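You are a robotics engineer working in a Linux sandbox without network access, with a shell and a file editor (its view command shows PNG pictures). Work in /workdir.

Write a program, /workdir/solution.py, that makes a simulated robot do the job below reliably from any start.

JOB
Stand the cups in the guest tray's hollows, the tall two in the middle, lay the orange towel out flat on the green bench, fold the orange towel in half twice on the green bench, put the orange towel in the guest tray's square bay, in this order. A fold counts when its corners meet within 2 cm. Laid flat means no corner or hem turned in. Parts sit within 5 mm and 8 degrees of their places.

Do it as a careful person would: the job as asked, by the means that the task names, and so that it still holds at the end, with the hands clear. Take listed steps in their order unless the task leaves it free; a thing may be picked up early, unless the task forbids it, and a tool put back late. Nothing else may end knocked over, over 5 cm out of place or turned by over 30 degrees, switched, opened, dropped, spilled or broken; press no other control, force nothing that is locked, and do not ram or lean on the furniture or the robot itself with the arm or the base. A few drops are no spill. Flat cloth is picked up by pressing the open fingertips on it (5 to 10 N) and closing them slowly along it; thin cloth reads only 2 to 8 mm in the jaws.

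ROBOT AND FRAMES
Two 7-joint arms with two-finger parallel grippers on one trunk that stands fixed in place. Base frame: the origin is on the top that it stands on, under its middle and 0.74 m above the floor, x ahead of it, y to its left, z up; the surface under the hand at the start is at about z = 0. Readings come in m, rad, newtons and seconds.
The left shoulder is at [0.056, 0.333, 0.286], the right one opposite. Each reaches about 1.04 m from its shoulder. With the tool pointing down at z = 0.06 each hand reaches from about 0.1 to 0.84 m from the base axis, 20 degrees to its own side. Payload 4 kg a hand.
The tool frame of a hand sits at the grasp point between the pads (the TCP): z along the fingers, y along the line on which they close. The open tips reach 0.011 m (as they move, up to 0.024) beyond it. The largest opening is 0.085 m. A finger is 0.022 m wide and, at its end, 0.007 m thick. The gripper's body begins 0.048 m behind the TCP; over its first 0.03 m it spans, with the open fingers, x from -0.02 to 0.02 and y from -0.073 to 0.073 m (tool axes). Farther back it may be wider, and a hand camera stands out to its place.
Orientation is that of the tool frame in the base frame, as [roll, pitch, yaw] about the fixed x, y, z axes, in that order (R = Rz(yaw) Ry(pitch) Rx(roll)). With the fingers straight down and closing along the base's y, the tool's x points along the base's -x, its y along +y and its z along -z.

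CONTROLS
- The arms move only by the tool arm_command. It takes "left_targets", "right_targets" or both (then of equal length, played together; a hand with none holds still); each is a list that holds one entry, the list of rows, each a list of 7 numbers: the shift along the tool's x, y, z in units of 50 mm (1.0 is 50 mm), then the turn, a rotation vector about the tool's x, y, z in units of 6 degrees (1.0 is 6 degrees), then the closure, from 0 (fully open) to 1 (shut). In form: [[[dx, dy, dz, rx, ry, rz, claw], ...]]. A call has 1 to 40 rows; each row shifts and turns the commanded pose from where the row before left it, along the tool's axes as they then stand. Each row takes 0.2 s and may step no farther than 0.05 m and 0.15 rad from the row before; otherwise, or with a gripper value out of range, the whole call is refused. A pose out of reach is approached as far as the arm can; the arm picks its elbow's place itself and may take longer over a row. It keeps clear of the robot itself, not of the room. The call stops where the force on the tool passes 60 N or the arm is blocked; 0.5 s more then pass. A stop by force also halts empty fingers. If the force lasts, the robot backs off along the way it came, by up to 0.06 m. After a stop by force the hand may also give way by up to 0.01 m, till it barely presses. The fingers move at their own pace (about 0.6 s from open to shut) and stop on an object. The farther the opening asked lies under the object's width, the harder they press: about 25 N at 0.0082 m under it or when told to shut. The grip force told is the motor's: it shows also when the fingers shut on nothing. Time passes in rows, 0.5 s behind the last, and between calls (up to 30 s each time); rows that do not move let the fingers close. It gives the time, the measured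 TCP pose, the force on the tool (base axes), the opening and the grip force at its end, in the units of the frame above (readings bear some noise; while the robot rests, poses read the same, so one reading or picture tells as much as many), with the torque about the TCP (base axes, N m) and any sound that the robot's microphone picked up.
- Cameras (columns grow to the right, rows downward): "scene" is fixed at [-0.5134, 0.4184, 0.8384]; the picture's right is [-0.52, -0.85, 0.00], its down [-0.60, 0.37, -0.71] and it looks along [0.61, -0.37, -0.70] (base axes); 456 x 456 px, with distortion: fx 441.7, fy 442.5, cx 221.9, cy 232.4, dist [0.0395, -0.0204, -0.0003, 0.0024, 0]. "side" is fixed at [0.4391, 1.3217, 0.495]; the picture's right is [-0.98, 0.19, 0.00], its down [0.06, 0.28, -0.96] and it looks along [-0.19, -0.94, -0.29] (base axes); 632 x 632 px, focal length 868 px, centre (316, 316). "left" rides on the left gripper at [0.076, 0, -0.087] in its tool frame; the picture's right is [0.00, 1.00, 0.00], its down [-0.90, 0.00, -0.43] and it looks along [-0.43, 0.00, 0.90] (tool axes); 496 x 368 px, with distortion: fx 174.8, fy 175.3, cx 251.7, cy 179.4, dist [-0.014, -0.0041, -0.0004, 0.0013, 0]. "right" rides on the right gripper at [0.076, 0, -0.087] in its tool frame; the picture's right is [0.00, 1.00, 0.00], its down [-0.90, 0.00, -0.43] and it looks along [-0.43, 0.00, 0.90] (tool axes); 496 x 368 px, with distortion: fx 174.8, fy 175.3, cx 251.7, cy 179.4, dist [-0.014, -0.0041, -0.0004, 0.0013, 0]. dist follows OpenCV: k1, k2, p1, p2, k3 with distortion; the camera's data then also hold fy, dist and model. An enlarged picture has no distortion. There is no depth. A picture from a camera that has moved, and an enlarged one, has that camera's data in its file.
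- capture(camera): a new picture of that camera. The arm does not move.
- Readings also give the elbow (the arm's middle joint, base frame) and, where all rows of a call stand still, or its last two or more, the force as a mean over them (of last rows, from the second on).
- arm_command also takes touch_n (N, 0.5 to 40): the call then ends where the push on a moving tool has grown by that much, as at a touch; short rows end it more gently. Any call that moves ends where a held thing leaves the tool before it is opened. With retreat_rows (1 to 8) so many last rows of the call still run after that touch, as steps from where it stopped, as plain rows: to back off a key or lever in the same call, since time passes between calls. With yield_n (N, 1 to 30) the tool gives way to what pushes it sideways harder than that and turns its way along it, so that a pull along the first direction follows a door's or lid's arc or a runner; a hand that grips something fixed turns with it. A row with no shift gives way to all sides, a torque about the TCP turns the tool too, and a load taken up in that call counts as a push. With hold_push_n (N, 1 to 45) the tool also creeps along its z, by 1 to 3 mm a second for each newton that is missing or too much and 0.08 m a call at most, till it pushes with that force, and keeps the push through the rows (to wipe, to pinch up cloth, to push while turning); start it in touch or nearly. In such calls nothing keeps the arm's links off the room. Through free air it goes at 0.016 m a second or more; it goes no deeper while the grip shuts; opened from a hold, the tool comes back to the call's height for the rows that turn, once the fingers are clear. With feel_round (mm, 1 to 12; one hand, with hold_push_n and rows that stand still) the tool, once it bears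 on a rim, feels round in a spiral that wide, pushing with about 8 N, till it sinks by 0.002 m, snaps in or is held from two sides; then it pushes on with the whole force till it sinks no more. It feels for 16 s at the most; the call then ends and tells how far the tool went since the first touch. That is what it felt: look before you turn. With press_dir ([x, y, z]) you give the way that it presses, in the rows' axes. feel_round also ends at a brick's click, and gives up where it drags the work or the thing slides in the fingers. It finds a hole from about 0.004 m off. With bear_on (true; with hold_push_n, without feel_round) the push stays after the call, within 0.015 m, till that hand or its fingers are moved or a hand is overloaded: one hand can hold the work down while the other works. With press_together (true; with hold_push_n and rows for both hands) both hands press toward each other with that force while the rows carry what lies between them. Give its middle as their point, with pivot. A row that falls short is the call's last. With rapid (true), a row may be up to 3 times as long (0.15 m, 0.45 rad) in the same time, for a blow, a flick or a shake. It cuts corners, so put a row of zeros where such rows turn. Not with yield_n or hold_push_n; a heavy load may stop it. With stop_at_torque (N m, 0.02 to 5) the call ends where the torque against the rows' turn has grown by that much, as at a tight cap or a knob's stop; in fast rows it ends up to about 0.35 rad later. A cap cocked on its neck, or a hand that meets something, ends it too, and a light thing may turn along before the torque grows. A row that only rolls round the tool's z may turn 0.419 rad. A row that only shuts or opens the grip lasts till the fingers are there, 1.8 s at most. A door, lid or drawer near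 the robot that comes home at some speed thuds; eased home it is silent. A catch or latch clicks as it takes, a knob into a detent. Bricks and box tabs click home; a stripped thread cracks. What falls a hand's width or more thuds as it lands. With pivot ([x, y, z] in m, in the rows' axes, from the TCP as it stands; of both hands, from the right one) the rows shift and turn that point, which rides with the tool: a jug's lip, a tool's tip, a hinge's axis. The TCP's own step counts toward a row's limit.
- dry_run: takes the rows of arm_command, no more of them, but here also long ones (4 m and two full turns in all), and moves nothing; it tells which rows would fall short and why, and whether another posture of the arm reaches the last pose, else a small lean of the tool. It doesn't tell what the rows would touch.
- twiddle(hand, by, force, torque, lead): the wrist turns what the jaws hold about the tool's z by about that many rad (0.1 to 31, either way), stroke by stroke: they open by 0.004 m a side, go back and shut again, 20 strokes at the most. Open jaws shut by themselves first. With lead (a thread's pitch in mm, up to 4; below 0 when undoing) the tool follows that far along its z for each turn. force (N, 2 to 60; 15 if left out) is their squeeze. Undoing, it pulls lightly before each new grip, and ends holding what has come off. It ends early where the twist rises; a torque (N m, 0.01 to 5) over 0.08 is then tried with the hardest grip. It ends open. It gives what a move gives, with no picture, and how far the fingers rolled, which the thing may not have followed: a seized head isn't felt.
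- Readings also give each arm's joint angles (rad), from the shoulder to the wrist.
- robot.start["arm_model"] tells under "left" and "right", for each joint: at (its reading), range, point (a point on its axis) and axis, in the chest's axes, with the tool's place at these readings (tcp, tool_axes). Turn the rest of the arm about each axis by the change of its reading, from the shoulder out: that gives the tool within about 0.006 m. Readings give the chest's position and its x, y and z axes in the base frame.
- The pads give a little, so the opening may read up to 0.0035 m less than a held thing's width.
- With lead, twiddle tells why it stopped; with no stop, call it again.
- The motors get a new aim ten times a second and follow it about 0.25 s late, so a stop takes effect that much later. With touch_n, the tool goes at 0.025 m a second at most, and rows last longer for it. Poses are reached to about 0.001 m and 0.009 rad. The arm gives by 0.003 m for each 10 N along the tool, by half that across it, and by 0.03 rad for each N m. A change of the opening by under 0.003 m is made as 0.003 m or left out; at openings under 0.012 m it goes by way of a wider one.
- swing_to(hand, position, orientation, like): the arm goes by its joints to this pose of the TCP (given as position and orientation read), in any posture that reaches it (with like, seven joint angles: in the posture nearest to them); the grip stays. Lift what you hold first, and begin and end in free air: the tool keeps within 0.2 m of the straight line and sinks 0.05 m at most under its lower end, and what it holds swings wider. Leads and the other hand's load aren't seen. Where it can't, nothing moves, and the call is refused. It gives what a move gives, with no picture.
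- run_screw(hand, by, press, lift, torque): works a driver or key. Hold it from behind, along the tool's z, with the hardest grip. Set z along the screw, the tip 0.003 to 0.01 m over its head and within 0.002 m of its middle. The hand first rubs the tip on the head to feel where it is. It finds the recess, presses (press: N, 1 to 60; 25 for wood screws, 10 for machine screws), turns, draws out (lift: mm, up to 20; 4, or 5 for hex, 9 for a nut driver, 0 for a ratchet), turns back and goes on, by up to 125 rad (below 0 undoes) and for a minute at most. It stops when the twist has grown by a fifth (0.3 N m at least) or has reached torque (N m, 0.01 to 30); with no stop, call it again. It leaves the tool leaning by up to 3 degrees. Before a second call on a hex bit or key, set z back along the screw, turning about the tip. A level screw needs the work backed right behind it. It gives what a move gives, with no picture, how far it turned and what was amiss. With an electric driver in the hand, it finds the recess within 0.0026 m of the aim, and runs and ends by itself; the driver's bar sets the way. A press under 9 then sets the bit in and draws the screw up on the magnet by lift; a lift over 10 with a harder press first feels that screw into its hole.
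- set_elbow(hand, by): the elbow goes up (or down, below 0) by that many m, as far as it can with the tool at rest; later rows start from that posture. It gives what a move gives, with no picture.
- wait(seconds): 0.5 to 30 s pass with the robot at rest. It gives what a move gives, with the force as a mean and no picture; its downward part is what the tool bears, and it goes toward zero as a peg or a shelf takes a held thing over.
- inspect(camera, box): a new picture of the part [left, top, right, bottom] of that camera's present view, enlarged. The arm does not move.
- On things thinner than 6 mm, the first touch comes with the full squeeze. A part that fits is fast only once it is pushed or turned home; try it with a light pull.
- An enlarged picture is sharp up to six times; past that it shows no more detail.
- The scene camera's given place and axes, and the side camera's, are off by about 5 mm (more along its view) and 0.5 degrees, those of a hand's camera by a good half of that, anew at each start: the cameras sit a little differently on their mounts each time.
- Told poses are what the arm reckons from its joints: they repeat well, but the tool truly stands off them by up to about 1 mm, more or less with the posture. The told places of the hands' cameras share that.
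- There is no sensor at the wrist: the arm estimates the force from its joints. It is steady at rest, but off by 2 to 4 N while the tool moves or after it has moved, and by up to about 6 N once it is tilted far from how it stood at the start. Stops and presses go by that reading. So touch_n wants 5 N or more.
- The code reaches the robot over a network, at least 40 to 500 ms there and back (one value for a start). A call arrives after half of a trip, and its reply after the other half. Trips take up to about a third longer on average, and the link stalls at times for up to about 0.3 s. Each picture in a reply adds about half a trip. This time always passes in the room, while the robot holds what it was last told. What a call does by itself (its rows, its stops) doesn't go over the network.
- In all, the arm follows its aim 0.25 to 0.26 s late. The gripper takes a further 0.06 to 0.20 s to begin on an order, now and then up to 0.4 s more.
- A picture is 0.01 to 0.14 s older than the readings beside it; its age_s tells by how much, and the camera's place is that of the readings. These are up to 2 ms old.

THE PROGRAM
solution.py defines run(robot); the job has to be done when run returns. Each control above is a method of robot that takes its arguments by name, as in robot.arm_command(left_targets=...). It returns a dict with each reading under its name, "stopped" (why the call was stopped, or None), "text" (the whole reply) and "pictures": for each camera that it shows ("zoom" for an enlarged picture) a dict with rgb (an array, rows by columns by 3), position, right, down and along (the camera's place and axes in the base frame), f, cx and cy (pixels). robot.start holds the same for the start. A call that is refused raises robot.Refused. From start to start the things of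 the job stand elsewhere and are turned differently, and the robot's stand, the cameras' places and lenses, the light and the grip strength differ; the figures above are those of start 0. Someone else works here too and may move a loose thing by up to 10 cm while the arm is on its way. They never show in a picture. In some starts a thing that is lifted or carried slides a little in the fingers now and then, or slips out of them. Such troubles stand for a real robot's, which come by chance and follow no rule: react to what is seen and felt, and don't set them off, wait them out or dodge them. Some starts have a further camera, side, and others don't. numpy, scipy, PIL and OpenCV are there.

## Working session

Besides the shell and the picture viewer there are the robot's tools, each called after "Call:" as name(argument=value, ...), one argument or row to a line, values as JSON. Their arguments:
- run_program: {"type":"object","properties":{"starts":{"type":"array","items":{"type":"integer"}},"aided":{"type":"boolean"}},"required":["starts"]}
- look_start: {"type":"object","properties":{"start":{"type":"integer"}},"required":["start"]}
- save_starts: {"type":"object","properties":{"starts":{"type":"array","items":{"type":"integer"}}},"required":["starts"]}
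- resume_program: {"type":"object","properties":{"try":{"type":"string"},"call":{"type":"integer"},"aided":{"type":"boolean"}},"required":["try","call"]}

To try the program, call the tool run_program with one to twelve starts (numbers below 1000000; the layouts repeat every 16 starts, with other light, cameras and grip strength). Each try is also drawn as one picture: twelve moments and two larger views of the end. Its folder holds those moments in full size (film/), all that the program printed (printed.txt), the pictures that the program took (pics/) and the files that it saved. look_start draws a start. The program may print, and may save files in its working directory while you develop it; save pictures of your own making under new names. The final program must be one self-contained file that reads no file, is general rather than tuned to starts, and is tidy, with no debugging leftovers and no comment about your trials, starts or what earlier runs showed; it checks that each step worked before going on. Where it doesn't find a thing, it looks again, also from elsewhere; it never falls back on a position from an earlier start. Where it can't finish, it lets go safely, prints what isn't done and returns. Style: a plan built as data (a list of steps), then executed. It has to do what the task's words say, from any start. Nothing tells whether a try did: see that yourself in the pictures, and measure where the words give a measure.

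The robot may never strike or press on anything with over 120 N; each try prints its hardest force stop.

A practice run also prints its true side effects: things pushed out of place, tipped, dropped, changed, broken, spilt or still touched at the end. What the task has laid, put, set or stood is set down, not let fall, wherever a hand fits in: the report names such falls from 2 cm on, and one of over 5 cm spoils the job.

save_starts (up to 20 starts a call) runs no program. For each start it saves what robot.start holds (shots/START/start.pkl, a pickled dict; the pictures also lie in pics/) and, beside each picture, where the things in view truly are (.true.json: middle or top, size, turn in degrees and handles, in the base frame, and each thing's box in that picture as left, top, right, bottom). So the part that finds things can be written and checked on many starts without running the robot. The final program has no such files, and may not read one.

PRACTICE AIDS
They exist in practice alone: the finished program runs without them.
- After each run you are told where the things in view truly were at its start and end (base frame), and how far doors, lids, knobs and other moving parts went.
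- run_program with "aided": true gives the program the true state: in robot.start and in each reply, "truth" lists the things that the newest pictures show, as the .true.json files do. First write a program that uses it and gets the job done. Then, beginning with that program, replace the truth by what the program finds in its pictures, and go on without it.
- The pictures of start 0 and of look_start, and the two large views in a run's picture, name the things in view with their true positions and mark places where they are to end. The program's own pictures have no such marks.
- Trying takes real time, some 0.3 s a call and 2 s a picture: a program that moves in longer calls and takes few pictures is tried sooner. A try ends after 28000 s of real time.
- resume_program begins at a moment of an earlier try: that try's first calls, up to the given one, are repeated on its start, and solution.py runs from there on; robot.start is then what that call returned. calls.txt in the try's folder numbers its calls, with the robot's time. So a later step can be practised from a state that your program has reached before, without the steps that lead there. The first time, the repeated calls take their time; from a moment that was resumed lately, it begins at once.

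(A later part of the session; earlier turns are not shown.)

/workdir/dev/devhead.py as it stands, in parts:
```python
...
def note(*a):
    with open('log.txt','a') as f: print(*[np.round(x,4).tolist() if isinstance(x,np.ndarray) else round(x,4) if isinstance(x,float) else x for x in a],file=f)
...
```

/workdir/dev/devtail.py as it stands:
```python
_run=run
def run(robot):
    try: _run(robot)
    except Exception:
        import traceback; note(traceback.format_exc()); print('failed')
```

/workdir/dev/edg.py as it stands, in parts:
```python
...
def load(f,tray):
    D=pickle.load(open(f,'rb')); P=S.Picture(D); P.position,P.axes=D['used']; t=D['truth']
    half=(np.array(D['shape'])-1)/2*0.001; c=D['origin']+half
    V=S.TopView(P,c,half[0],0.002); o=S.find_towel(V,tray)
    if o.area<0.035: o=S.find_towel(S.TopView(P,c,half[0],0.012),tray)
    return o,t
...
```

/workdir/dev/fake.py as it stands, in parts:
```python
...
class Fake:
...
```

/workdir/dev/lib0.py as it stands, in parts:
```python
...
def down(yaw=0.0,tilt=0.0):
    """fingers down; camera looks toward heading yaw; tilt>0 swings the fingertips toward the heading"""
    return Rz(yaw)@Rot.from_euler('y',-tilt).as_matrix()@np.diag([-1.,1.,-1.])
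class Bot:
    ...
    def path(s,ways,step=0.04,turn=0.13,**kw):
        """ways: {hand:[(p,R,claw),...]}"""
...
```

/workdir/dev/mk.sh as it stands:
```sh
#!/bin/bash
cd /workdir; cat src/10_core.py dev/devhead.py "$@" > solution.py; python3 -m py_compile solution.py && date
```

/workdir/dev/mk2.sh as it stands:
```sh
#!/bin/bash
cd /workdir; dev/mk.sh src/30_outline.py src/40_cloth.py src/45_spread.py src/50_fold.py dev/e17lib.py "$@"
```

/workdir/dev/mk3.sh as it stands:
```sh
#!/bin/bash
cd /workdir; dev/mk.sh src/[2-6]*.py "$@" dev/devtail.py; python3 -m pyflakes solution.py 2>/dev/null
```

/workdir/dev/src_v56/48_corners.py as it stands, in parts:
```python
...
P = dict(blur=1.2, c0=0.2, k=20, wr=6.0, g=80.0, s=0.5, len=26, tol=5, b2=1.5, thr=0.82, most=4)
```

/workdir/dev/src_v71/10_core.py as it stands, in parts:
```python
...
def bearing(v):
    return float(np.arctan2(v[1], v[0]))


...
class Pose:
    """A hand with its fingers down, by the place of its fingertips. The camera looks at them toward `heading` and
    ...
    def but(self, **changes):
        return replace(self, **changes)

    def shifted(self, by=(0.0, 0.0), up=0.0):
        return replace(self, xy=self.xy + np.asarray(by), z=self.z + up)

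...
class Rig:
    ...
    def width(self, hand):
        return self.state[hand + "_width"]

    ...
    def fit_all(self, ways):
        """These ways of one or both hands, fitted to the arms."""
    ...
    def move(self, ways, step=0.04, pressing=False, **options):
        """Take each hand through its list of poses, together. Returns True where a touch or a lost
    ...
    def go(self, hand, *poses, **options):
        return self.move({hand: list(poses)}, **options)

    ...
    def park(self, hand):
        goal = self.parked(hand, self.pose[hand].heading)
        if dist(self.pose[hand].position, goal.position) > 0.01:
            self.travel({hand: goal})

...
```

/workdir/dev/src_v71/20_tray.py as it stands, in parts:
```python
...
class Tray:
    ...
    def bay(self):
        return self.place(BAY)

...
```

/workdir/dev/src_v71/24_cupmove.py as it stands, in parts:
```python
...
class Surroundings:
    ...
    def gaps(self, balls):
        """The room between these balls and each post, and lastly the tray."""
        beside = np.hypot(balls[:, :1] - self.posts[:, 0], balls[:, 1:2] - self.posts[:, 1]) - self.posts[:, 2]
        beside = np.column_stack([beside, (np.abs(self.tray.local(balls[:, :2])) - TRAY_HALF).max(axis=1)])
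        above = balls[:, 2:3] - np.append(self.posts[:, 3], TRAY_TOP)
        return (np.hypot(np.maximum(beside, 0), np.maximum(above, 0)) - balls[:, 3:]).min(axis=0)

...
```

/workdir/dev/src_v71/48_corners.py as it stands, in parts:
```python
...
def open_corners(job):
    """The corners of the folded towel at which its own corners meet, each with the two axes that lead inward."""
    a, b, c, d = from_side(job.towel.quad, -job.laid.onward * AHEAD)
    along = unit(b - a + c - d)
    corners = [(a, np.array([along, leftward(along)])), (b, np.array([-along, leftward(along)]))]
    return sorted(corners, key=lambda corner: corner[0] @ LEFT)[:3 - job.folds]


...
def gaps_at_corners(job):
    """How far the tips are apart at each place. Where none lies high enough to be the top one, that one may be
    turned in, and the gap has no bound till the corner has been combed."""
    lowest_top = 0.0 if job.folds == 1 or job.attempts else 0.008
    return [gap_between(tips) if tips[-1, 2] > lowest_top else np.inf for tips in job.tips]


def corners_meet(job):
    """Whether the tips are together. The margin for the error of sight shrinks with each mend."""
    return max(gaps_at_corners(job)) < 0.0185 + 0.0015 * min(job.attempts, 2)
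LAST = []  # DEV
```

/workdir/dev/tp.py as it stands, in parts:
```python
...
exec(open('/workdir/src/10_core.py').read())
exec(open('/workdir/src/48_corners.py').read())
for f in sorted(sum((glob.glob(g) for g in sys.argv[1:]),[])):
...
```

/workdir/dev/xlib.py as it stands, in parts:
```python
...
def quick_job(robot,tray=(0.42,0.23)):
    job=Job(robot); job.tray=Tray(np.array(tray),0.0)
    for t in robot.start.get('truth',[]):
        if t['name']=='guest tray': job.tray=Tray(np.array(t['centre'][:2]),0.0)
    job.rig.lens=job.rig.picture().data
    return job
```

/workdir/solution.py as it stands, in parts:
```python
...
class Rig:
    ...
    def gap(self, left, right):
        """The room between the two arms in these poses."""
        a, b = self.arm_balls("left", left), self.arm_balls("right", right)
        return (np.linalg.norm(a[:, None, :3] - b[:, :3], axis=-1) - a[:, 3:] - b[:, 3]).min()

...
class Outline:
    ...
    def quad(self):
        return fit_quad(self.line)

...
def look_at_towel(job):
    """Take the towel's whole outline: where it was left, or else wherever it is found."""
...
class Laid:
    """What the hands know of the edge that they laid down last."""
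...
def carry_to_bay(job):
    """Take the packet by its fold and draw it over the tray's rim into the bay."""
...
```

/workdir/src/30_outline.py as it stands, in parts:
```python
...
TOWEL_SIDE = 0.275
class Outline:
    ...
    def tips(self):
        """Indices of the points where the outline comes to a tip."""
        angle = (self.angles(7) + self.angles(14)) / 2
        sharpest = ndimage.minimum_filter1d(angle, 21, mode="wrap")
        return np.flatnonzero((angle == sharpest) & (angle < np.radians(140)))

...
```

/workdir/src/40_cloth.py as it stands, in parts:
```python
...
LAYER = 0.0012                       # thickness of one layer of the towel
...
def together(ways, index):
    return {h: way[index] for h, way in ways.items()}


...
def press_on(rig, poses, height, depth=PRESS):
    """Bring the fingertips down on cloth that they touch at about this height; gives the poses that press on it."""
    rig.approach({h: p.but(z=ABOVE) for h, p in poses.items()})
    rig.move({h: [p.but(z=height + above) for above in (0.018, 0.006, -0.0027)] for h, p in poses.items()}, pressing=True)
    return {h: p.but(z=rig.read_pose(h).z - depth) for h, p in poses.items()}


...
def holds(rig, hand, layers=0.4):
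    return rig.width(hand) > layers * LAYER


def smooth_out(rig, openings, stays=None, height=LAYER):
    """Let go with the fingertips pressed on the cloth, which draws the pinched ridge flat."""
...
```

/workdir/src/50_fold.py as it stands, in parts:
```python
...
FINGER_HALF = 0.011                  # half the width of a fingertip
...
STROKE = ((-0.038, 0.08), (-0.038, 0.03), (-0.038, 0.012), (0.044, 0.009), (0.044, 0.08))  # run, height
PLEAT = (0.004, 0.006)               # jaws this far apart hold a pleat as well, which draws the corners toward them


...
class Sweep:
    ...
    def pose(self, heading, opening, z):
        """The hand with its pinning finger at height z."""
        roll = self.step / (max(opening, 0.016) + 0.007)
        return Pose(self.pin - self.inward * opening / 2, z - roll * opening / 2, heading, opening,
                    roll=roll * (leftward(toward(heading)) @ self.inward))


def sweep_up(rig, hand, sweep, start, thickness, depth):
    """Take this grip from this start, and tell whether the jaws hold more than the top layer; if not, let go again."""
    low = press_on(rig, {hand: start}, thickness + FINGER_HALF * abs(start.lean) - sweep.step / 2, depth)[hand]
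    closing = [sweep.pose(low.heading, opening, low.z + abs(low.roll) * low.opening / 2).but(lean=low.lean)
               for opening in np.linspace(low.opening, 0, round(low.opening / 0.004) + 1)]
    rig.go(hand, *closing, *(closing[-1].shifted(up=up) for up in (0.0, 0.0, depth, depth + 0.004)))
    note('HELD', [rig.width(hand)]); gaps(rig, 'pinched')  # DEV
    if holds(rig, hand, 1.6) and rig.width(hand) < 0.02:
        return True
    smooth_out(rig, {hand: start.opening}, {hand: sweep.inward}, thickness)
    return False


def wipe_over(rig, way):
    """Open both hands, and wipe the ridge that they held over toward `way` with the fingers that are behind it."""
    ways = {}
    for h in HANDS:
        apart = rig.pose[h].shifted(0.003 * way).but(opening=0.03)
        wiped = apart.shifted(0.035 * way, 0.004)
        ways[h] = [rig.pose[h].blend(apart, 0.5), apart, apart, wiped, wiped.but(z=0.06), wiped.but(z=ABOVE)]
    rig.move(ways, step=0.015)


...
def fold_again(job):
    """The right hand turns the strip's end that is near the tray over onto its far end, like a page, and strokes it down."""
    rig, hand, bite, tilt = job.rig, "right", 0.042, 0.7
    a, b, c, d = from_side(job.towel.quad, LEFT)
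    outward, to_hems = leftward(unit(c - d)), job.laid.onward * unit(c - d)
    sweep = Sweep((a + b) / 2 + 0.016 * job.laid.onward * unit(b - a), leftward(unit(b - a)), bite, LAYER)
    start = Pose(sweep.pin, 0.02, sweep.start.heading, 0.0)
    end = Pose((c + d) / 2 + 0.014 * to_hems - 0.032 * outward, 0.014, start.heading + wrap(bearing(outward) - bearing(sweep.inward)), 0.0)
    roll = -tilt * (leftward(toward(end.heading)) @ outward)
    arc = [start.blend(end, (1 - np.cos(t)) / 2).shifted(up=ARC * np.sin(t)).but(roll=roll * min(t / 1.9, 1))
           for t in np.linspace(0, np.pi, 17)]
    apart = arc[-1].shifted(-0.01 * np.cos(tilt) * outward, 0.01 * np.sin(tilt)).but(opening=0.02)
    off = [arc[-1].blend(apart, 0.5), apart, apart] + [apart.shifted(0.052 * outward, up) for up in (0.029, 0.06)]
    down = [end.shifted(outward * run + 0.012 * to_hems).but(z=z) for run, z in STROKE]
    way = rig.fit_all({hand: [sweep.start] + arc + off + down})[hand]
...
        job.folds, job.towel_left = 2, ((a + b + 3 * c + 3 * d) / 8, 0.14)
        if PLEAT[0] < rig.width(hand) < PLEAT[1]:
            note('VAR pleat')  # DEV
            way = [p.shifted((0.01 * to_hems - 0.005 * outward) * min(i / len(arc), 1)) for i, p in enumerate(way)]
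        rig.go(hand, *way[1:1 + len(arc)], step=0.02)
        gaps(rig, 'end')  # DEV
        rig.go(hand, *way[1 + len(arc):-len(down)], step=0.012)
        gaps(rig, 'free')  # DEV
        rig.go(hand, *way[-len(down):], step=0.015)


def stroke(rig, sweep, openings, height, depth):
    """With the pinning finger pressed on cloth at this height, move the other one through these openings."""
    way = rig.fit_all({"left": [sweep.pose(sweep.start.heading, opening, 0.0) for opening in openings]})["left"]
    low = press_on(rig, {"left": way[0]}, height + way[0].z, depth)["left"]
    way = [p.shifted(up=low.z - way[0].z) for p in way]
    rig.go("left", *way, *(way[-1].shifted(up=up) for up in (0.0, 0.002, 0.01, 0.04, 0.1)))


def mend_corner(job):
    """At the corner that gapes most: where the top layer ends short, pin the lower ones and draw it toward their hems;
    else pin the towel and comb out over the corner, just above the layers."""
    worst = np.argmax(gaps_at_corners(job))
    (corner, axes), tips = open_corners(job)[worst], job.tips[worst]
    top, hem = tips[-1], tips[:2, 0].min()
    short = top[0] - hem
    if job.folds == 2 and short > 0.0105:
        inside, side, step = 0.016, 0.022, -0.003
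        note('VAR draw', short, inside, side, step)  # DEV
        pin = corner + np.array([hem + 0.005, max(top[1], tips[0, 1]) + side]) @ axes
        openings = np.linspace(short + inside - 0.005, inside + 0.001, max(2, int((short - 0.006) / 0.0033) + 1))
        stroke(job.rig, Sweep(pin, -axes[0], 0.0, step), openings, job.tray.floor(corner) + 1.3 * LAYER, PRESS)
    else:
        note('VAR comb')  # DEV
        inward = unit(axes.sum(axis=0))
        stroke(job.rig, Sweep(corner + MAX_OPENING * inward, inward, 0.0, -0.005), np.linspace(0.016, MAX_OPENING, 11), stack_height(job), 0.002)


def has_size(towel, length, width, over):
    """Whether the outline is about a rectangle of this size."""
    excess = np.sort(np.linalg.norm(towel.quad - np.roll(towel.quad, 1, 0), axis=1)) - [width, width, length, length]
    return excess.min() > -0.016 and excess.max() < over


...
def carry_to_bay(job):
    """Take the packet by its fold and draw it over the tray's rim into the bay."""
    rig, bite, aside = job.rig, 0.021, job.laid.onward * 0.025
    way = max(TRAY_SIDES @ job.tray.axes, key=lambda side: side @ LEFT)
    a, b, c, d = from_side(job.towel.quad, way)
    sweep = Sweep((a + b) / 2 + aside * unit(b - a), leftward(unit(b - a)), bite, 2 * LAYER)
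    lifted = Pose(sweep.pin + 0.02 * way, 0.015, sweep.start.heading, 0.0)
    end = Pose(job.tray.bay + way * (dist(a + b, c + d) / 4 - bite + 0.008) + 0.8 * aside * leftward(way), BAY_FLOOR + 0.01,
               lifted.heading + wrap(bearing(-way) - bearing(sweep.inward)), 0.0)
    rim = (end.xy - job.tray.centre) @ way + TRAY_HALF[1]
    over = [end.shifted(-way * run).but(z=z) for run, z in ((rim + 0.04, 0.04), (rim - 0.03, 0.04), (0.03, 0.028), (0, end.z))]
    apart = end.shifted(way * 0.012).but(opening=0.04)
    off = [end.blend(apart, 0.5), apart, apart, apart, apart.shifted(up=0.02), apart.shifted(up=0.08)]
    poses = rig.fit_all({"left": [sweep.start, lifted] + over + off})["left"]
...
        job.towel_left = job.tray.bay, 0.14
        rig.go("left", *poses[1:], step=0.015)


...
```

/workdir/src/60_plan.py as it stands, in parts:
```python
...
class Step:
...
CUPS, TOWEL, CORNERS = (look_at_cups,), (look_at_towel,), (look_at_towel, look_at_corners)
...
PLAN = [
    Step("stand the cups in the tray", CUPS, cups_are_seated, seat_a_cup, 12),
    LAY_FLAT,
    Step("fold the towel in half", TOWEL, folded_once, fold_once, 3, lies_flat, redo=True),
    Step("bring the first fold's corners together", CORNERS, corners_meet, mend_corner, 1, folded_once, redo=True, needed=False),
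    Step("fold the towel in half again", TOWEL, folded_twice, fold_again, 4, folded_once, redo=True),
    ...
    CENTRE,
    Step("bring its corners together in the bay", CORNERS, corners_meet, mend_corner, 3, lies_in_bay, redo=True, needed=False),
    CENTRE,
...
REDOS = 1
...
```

```bash
cd /workdir; cat > dev/miss.py <<'EOF'
import sys,re,ast,glob,pickle,numpy as np,cv2
ims=[]
for d in sorted(glob.glob(f'/workdir/runs/{sys.argv[1]}_*')):
    L=open(d+'/log.txt').read().split('\n'); P=sorted(glob.glob(d+'/v*_plan.pkl')); E=[i for i,l in enumerate(L) if l.startswith('EDGE')]
    for k in range(2):
        i=E[k]; held=next(x for x in L[i:] if x.startswith('HELD')); w=ast.literal_eval(held[5:])
        r=pickle.load(open(P[k],'rb')); im=cv2.imread(P[k][:-3]+'png')
        m=re.findall(r"xy=array\(\[\s*([-\d.e]+)\s*,\s*([-\d.e]+)\s*\]\), z=0.0, heading=(?:np.float64\()?([-\d.e]+)",L[i])[1]
        xy=np.array(m[:2],float); h=float(m[2]); c=(xy-r['origin'])/0.001
        M=np.float32([[2.5,0,150-2.5*c[1]],[0,2.5,150-2.5*c[0]]]); z=cv2.warpAffine(im,M,(230+70,300))
        a=np.array([np.cos(h),np.sin(h)]); b=np.array([-a[1],a[0]])
        for s in (1,-1):
            Q=np.array([s*b*o+a*t for o,t in ((17.5,-11),(17.5,11),(24.5,11),(24.5,-11))]); cv2.polylines(z,[np.int32(150+2.5*Q[:,::-1])],True,(255,255,255),1)
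        cv2.putText(z,f"{d.split('start')[1]} {w[1]}",(5,20),0,0.6,(255,255,255),1); ims.append(z)
        if min(w)>0: break
while len(ims)%6: ims.append(0*ims[0])
cv2.imwrite('/workdir/tmp/m.png',cv2.resize(np.vstack([np.hstack(ims[i:i+6]) for i in range(0,len(ims),6)]),None,fx=0.85,fy=0.85))
EOF
python3 dev/miss.py 072
```

```text
(no output)
```

View /workdir/tmp/m.png

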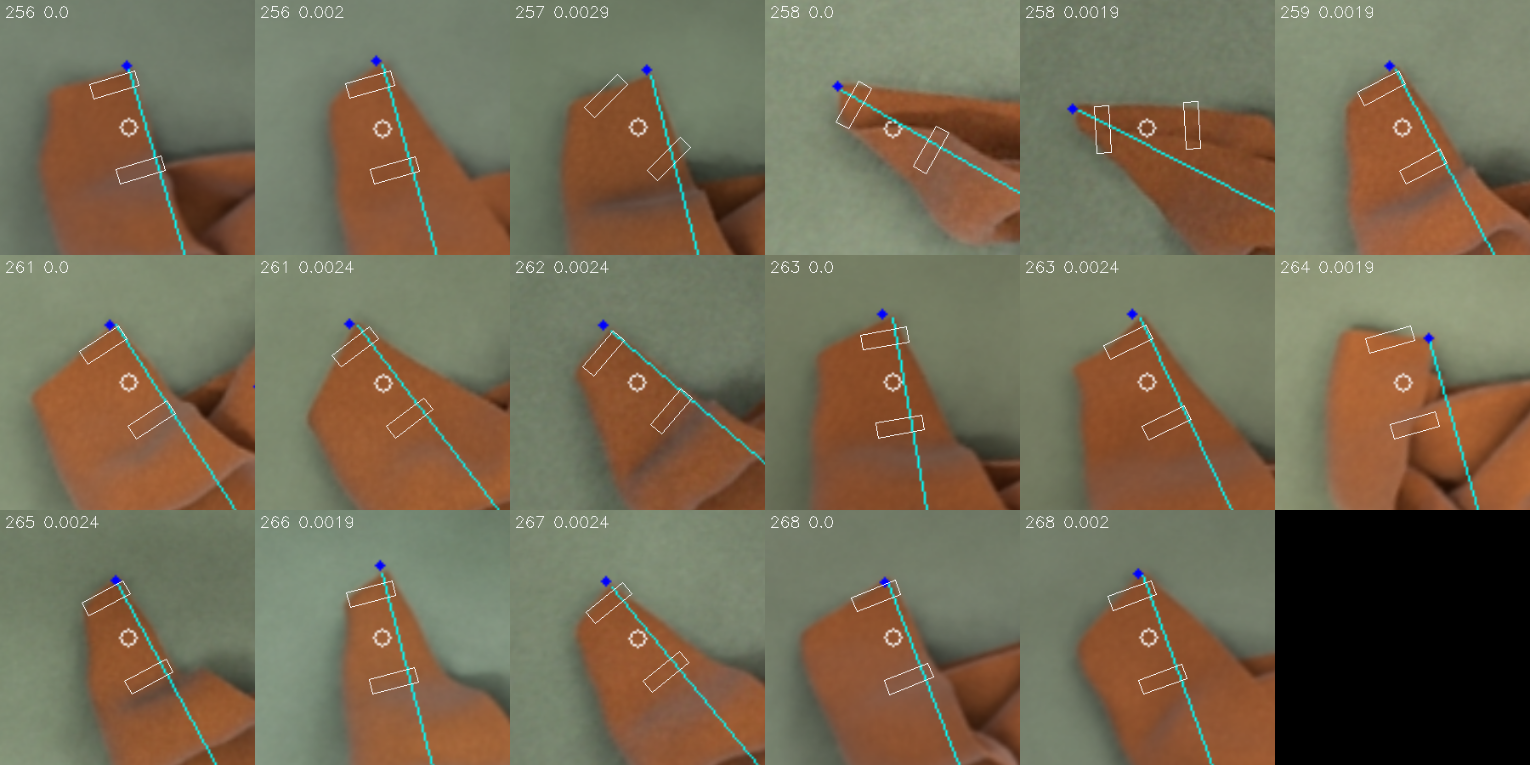

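```bash
cd /workdir; python3 - <<'EOF'
import sys,re,ast,glob,numpy as np
R=[]
for d in sorted(glob.glob('runs/0[67]*_*')):
    if d[5:8]<'068': continue
    L=open(d+'/log.txt').read().split('\n'); size=None
    for l in L:
        if l.startswith('SIZE'): size,lack=ast.literal_eval(l[5:].replace('] [','],['))
        m=re.match(r'TIPS (fold2|bay) \d est (\d+) .* true (\d+)/(\d+)',l)
        if m: R.append((max(size),max(lack),int(m[2]),int(m[3]),int(m[4]),m[1],d[5:]))
for lo,hi in ((0,142),(143,145),(146,147),(148,149),(150,151),(152,153),(154,156),(157,200)):
    S=[r for r in R if lo<=r[0]<=hi and r[2]<20]
    print(lo,hi,len(S),'true gaps where est<20:',sorted(r[3] for r in S))
print([r for r in R if r[2]<20 and r[3]>21 and r[0]<151])
print([r for r in R if r[2]<20 and r[3]<=21 and r[0]>=150])
EOF
```

```text
0 142 35 true gaps where est<20: [8, 9, 9, 10, 10, 10, 10, 11, 11, 11, 11, 11, 12, 12, 12, 12, 12, 12, 12, 13, 13, 13, 14, 14, 14, 14, 14, 15, 15, 16, 16, 17, 18, 20, 20]
143 145 47 true gaps where est<20: [9, 10, 10, 10, 10, 11, 11, 11, 11, 13, 13, 13, 13, 14, 15, 15, 16, 16, 16, 16, 16, 16, 16, 17, 17, 17, 17, 17, 18, 18, 18, 18, 18, 18, 18, 19, 19, 19, 19, 20, 20, 20, 22, 22, 23, 24, 27]
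146 147 12 true gaps where est<20: [8, 10, 16, 16, 16, 17, 17, 17, 19, 22, 23, 24]
148 149 8 true gaps where est<20: [16, 18, 19, 21, 21, 22, 23, 23]
150 151 3 true gaps where est<20: [21, 27, 27]
152 153 5 true gaps where est<20: [14, 16, 21, 23, 23]
154 156 5 true gaps where est<20: [24, 24, 25, 38, 38]
157 200 4 true gaps where est<20: [24, 31, 37, 38]
[(146, 5, 18, 22, 20, 'fold2', '068_start29'), (143, 10, 12, 27, 25, 'fold2', '068_start31'), (147, 7, 2, 24, 20, 'fold2', '068_start92'), (147, 7, 0, 23, 20, 'fold2', '068_start92'), (145, 7, 0, 22, 20, 'fold2', '068_start92'), (144, 7, 4, 22, 13, 'fold2', '068_start95'), (149, 9, 7, 23, 17, 'bay', '068_start95'), (149, 9, 7, 23, 17, 'bay', '068_start95'), (148, 9, 7, 22, 16, 'bay', '068_start95'), (144, 6, 11, 23, 14, 'fold2', '068_start98'), (145, 5, 11, 24, 20, 'bay', '068_start98'), (150, 8, 19, 27, 27, 'bay', '068_start99')]
[(152, 9, 0, 21, 19, 'bay', '068_start97'), (150, 9, 0, 21, 19, 'bay', '068_start97'), (152, 9, 16, 16, 12, 'bay', '068_start97'), (153, 9, 16, 14, 14, 'bay', '070_start227')]
```

```bash
cd /workdir; cp -r src dev/src_v72; python3 - <<'EOF'
p='src/50_fold.py'; s=open(p).read()
a=s.index('def sweep_up'); b=s.index('def wipe_over')
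s=s[:a]+'''def sweep_up(rig, hand, sweep, starts, thickness, depth, widest):
    """Take this grip while the other hand, if it has a start too, holds the cloth down. Tells whether the jaws hold
    more than the top layer and yet no wad; if not, lets go again."""
    lows = press_on(rig, {h: p.shifted(up=FINGER_HALF * abs(p.lean)) for h, p in starts.items()}, thickness, depth)
    low = lows[hand]
    way = [sweep.pose(low.heading, opening, low.z + abs(low.roll) * low.opening / 2).but(lean=low.lean)
           for opening in np.linspace(low.opening, 0, round(low.opening / 0.004) + 1)]
    way += [way[-1].shifted(up=up) for up in (0.0, 0.0, depth, depth + 0.004)]
    rig.move({h: way if h == hand else [p] * len(way) for h, p in lows.items()})
    note('HELD', [rig.width(hand)]); gaps(rig, 'pinched')  # DEV
    if holds(rig, hand, 1.6) and rig.width(hand) < widest:
        return True
    smooth_out(rig, {hand: low.opening}, {hand: sweep.inward}, thickness)
    return False


'''+s[b:]
s=s.replace('''    if sweep_up(rig, hand, sweep, way[0], 1.3 * LAYER, 0.0045):
        job.folds, job.towel_left = 2, ((a + b + 3 * c + 3 * d) / 8, 0.14)
        if PLEAT[0] < rig.width(hand) < PLEAT[1]:
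            note('VAR pleat')  # DEV
            way = [p.shifted((0.01 * to_hems - 0.005 * outward) * min(i / len(arc), 1)) for i, p in enumerate(way)]
''','''    if sweep_up(rig, hand, sweep, {hand: way[0]}, 1.3 * LAYER, 0.0045, (PLEAT if job.attempts < 2 else WAD) * (KK % 2 == 0 or job.attempts > 0)):
        job.folds, job.towel_left = 2, ((a + b + 3 * c + 3 * d) / 8, 0.14)
''')
s=s.replace('''PLEAT = (0.004, 0.006)               # jaws this far apart hold a pleat as well, which draws the corners toward them
''','''PLEAT, WAD = 0.004, 0.02             # jaws this far apart hold a pleat as well, which pulls the corners awry, or a wad
''')
s=s.replace('''    low = press_on(rig, {"left": way[0]}, height + way[0].z, depth)["left"]''','''    low = press_on(rig, {"left": way[0]}, height, depth)["left"]''')
s=s.replace('''    top, hem = tips[-1], tips[:2, 0].min()
''','''    top, hem = max(tips[tips[:, 2] > tips[-1, 2] - 0.004], key=lambda tip: tip[0]), tips[:2, 0].min()
''')
s=s.replace('''    """Take the packet by its fold and draw it over the tray's rim into the bay."""''','''    """Take the packet by its fold while the right hand holds its corners down, and draw it over the rim into the bay."""''')
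s=s.replace('''    poses = rig.fit_all({"left": [sweep.start, lifted] + over + off})["left"]
    if sweep_up(rig, "left", sweep, poses[0], 2.7 * LAYER, 0.004):
        job.towel_left = job.tray.bay, 0.14
        rig.go("left", *poses[1:], step=0.015)
''','''    corner, axes = open_corners(job)[0]
    holding = Pose(corner + [0.028, 0.032] @ axes, 0.0, bearing(-sweep.inward), 0.0, -0.2)
    ways = rig.fit_all({"left": [sweep.start, lifted] + over + off, "right": [holding]})
    if sweep_up(rig, "left", sweep, together(ways, 0), 2.7 * LAYER, 0.004, WAD):
        rig.park("right")
        job.towel_left = job.tray.bay, 0.14
        rig.go("left", *ways["left"][1:], step=0.015)
''')
open(p,'w').write(s)
p='src/40_cloth.py'; s=open(p).read()
s=s.replace('''    """Bring the fingertips down on cloth that they touch at about this height; gives the poses that press on it."""''','''    """Bring the fingertips down on cloth that they touch about this high over these poses; gives the poses that press on it."""''')
s=s.replace("rig.move({h: [p.but(z=height + above) for above in","rig.move({h: [p.shifted(up=height + above) for above in")
open(p,'w').write(s)
p='src/48_corners.py'; s=open(p).read()
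s=s.replace('''    """Whether the tips are together. The margin for the error of sight shrinks with each mend."""
    return max(gaps_at_corners(job)) < 0.0185 + 0.0015 * min(job.attempts, 2)
''','''    """Whether the tips are together, and no overhanging top hides the lower ones. The margin for the error of sight
    shrinks with each mend."""
    overhangs = job.folds == 2 and not has_size(job.towel, TOWEL_SIDE / 2, TOWEL_SIDE / 2, 0.016)
    return not overhangs and max(gaps_at_corners(job)) < 0.0185 + 0.0015 * min(job.attempts, 2)
''')
open(p,'w').write(s)
p='src/60_plan.py'; s=open(p).read()
s=s.replace("corners_meet, mend_corner, 3, lies_in_bay","corners_meet, mend_corner, 4, lies_in_bay")
open(p,'w').write(s)
EOF
grep -n "press_on" src/*.py; cat dev/fk10.py; cat dev/xlib.py | head -30
```

```text
src/40_cloth.py:18:def press_on(rig, poses, height, depth=PRESS):
src/40_cloth.py:30:    for h, start in press_on(rig, grips, height).items():
src/50_fold.py:39:    lows = press_on(rig, {h: p.shifted(up=FINGER_HALF * abs(p.lean)) for h, p in starts.items()}, thickness, depth)
src/50_fold.py:110:    low = press_on(rig, {"left": way[0]}, height, depth)["left"]
src/50_fold.py:199:    low = press_on(rig, {"left": start}, stack_height(job) + 0.001, 0.001)["left"]
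import sys,os,glob; sys.path[:0]=['/workdir','/workdir/dev']; os.chdir('/workdir/tmp')
import solution as S,fake,numpy as np
S.see_tips=lambda *a:np.array([[0,0,0.001],[0.02*np.random.rand()+0.005,0,0.01]])
S.shot=lambda *a:None
for k,on in ((10,-1),(0,1),(9,-1),(9,1),(6,1),(6,-1),(11,-1),(1,1),(3,-1)):
    open('log.txt','w').close(); S.KK=k
    V=lambda t:sorted(glob.glob(f'/workdir/runs/041_start{k}/v*_{t}.pkl'))
    tray={9:(0.37,0.38),6:(0.37,0.23),11:(0.42,0.28)}.get(k,(0.42,0.23))
    F=fake.Fake(k,[]); job=S.quick_job(F,tray)
    def see(tag,folds,spot):
        F.views=V(tag)[:1]*30; job.folds=folds; job.towel_left=spot,0.18; job.laid=S.Laid(job.work,on,False); S.look_at_towel(job)
    see('fold1',1,job.work); F.views=V('fold2')[:1]*30; t=F.t; S.fold_again(job)
    L=open('log.txt').read().split('\n')
    print(k,on,[l for l in L if 'TROUB' in l or 'HELD' in l],F.t-t)

# ---- experiment helpers
def snap(rig,tag,look,half,cam='right'):
    position,axes=rig.measured(cam); lens=rig.lens
    pts=look+half*np.array(list(product((-1,1),(-1,1),(-0.5,0.5))))
    seen=(pts-position-axes@CAMERA_PLACE)@axes@CAMERA_AXES
    px=[lens['cx'],lens['cy']]+lens['f']*seen[:,:2]/np.maximum(seen[:,2:],0.02)
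    size=np.array(lens['rgb'].shape[1::-1]); low=np.clip(px.min(0),0,size-40); high=np.clip(px.max(0),low+40,size)
    d=rig.call('inspect',camera=cam,box=[int(v) for v in (*low,*high)])['pictures']['zoom']
    COUNT[0]+=1; im=np.ascontiguousarray(np.asarray(d['rgb'])[...,::-1]); cv2.putText(im,f'{tag} w{1000*rig.width(cam):.1f}',(5,25),0,0.9,(255,0,0),2); cv2.imwrite(f'p{COUNT[0]:02d}_{tag}.png',im)
def quick_job(robot,tray=(0.42,0.23)):
    job=Job(robot); job.tray=Tray(np.array(tray),0.0)
    for t in robot.start.get('truth',[]):
        if t['name']=='guest tray': job.tray=Tray(np.array(t['centre'][:2]),0.0)
    job.rig.lens=job.rig.picture().data
    return job
```

```bash
cd /workdir; cat dev/fk9.py; cat > dev/fk12.py <<'EOF'
import sys,os,glob,time; sys.path[:0]=['/workdir','/workdir/dev']; os.chdir('/workdir/tmp')
import solution as S,fake,numpy as np
S.shot=lambda *a:None
for k,on in ((10,-1),(0,1),(9,-1),(9,1),(6,1),(6,-1),(11,-1),(11,1),(1,1),(3,-1)):
    open('log.txt','w').close(); S.KK=0
    V=lambda t:sorted(glob.glob(f'/workdir/runs/041_start{k}/v*_{t}.pkl'))
    tray={9:(0.37,0.38),6:(0.37,0.23),11:(0.42,0.28)}.get(k,(0.42,0.23))
    F=fake.Fake(k,[]); job=S.quick_job(F,tray)
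    def see(tag,folds,spot):
        F.views=V(tag)[:1]*30; job.folds=folds; job.towel_left=spot,0.18; job.laid=S.Laid(job.work,on,False); S.look_at_towel(job)
    see('fold2',2,job.work)
    for dx in (-0.05,0,0.03):
        for dy in (-0.03,0,0.05):
            see('fold2',2,job.work); job.towel.__dict__['quad']=job.towel.quad-job.towel.quad.mean(0)+job.work+[dx,dy-0.069]
            fa=job.rig.fit_all; got=[]
            job.rig.fit_all=lambda w:(got.append(fa(w)),got[-1])[1]
            t=F.t; t0=time.time()
            try: S.carry_to_bay(job); w=got[0]; r=w['right'][0]; print(k,on,dx,dy,'gap %.3f'%job.rig.gap(w['left'][0],r),'L',round(w['left'][0].heading,2),round(w['left'][0].lean,2),'R',round(r.heading,2),round(r.lean,2),round(F.t-t),round(time.time()-t0,1)) if dy==0 and dx==0 else None
            except S.Trouble as e: print(k,on,dx,dy,e)
            job.rig.fit_all=fa
EOF
dev/mk3.sh dev/xlib.py; python3 dev/fk12.py
```

```text
import sys,os,glob; sys.path[:0]=['/workdir','/workdir/dev']; os.chdir('/workdir/tmp')
import solution as S,fake,numpy as np
S.see_tips=lambda *a:np.array([[0,0,0.001],[0.02*np.random.rand()+0.005,0,0.01]])
for k,on in ((10,-1),(0,1),(9,-1),(9,1),(6,1),(6,-1),(11,-1),(1,1),(3,-1)):
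    open('log.txt','w').close(); S.KK=k
    V=lambda t:sorted(glob.glob(f'/workdir/runs/041_start{k}/v*_{t}.pkl'))
    tray={9:(0.37,0.38),6:(0.37,0.23),11:(0.42,0.28)}.get(k,(0.42,0.23))
    F=fake.Fake(k,[]); job=S.quick_job(F,tray)
    def see(tag,folds,spot):
        F.views=V(tag)[:1]*30; job.folds=folds; job.towel_left=spot,0.18; job.laid=S.Laid(job.work,on,False); S.look_at_towel(job)
    see('fold1',1,job.work); S.look_at_corners(job); S.fold_again(job); job.folds=1; S.flatten(job)
    see('fold2',2,job.work-[0,0.07]); S.look_at_corners(job); S.mend_corner(job); S.carry_to_bay(job); S.flatten(job)
    see('bay',2,job.tray.bay); S.look_at_corners(job); S.mend_corner(job); S.slide_to_middle(job); S.flatten(job)
    L=open('log.txt').read().split('\n')
    print(k,on,[l.split()[2] for l in L if l.startswith('TIPS')],[ (l.count(''),) and [x for x in L[i+2].split('|')[1:3] if 'w0.031' in x or 'w0.004' in x][0][:28] for i,l in enumerate(L) if l.startswith('HANGOUT') and 0],[l for l in L if 'TROUB' in l],F.t)
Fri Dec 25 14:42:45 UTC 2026
10 -1 0 0 gap 0.037 L 3.13 0.0 R -4.72 -0.2 26 0.0
0 1 0 0 gap 0.040 L 3.13 0.0 R -4.73 -0.2 26 0.0
9 -1 0 0 gap 0.034 L 2.98 0.0 R -4.87 -0.2 27 0.0
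9 1 0 0 gap 0.041 L 2.98 0.0 R -4.87 -0.2 27 0.0
6 1 0 0 gap 0.039 L 3.14 0.0 R -4.71 -0.2 26 0.0
6 -1 0 0 gap 0.034 L 3.14 0.0 R -4.71 -0.2 26 0.0
11 -1 0 0 gap 0.040 L 3.15 0.0 R -4.7 -0.2 26 0.0
11 1 0 0 gap 0.041 L 3.15 0.0 R -4.7 -0.2 26 0.0
1 1 0 0 gap 0.045 L 3.17 0.0 R -4.68 -0.2 26 0.0
3 -1 0 0 gap 0.039 L 3.08 0.0 R -4.77 -0.2 26 0.0
```

```bash
cd /workdir; cat > dev/short.py <<'EOF'

LAY_FLAT=replace(LAY_FLAT,tries=5); REDOS=0
PLAN[:]=[Step("tray",(look_at_bay,),lambda job:True,None,0),LAY_FLAT,PLAN[2],PLAN[4],replace(PLAN[6],looks=TOWEL,tries=2)]
EOF
dev/mk3.sh dev/xlib.py dev/short.py
```

```text
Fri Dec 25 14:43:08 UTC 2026
```

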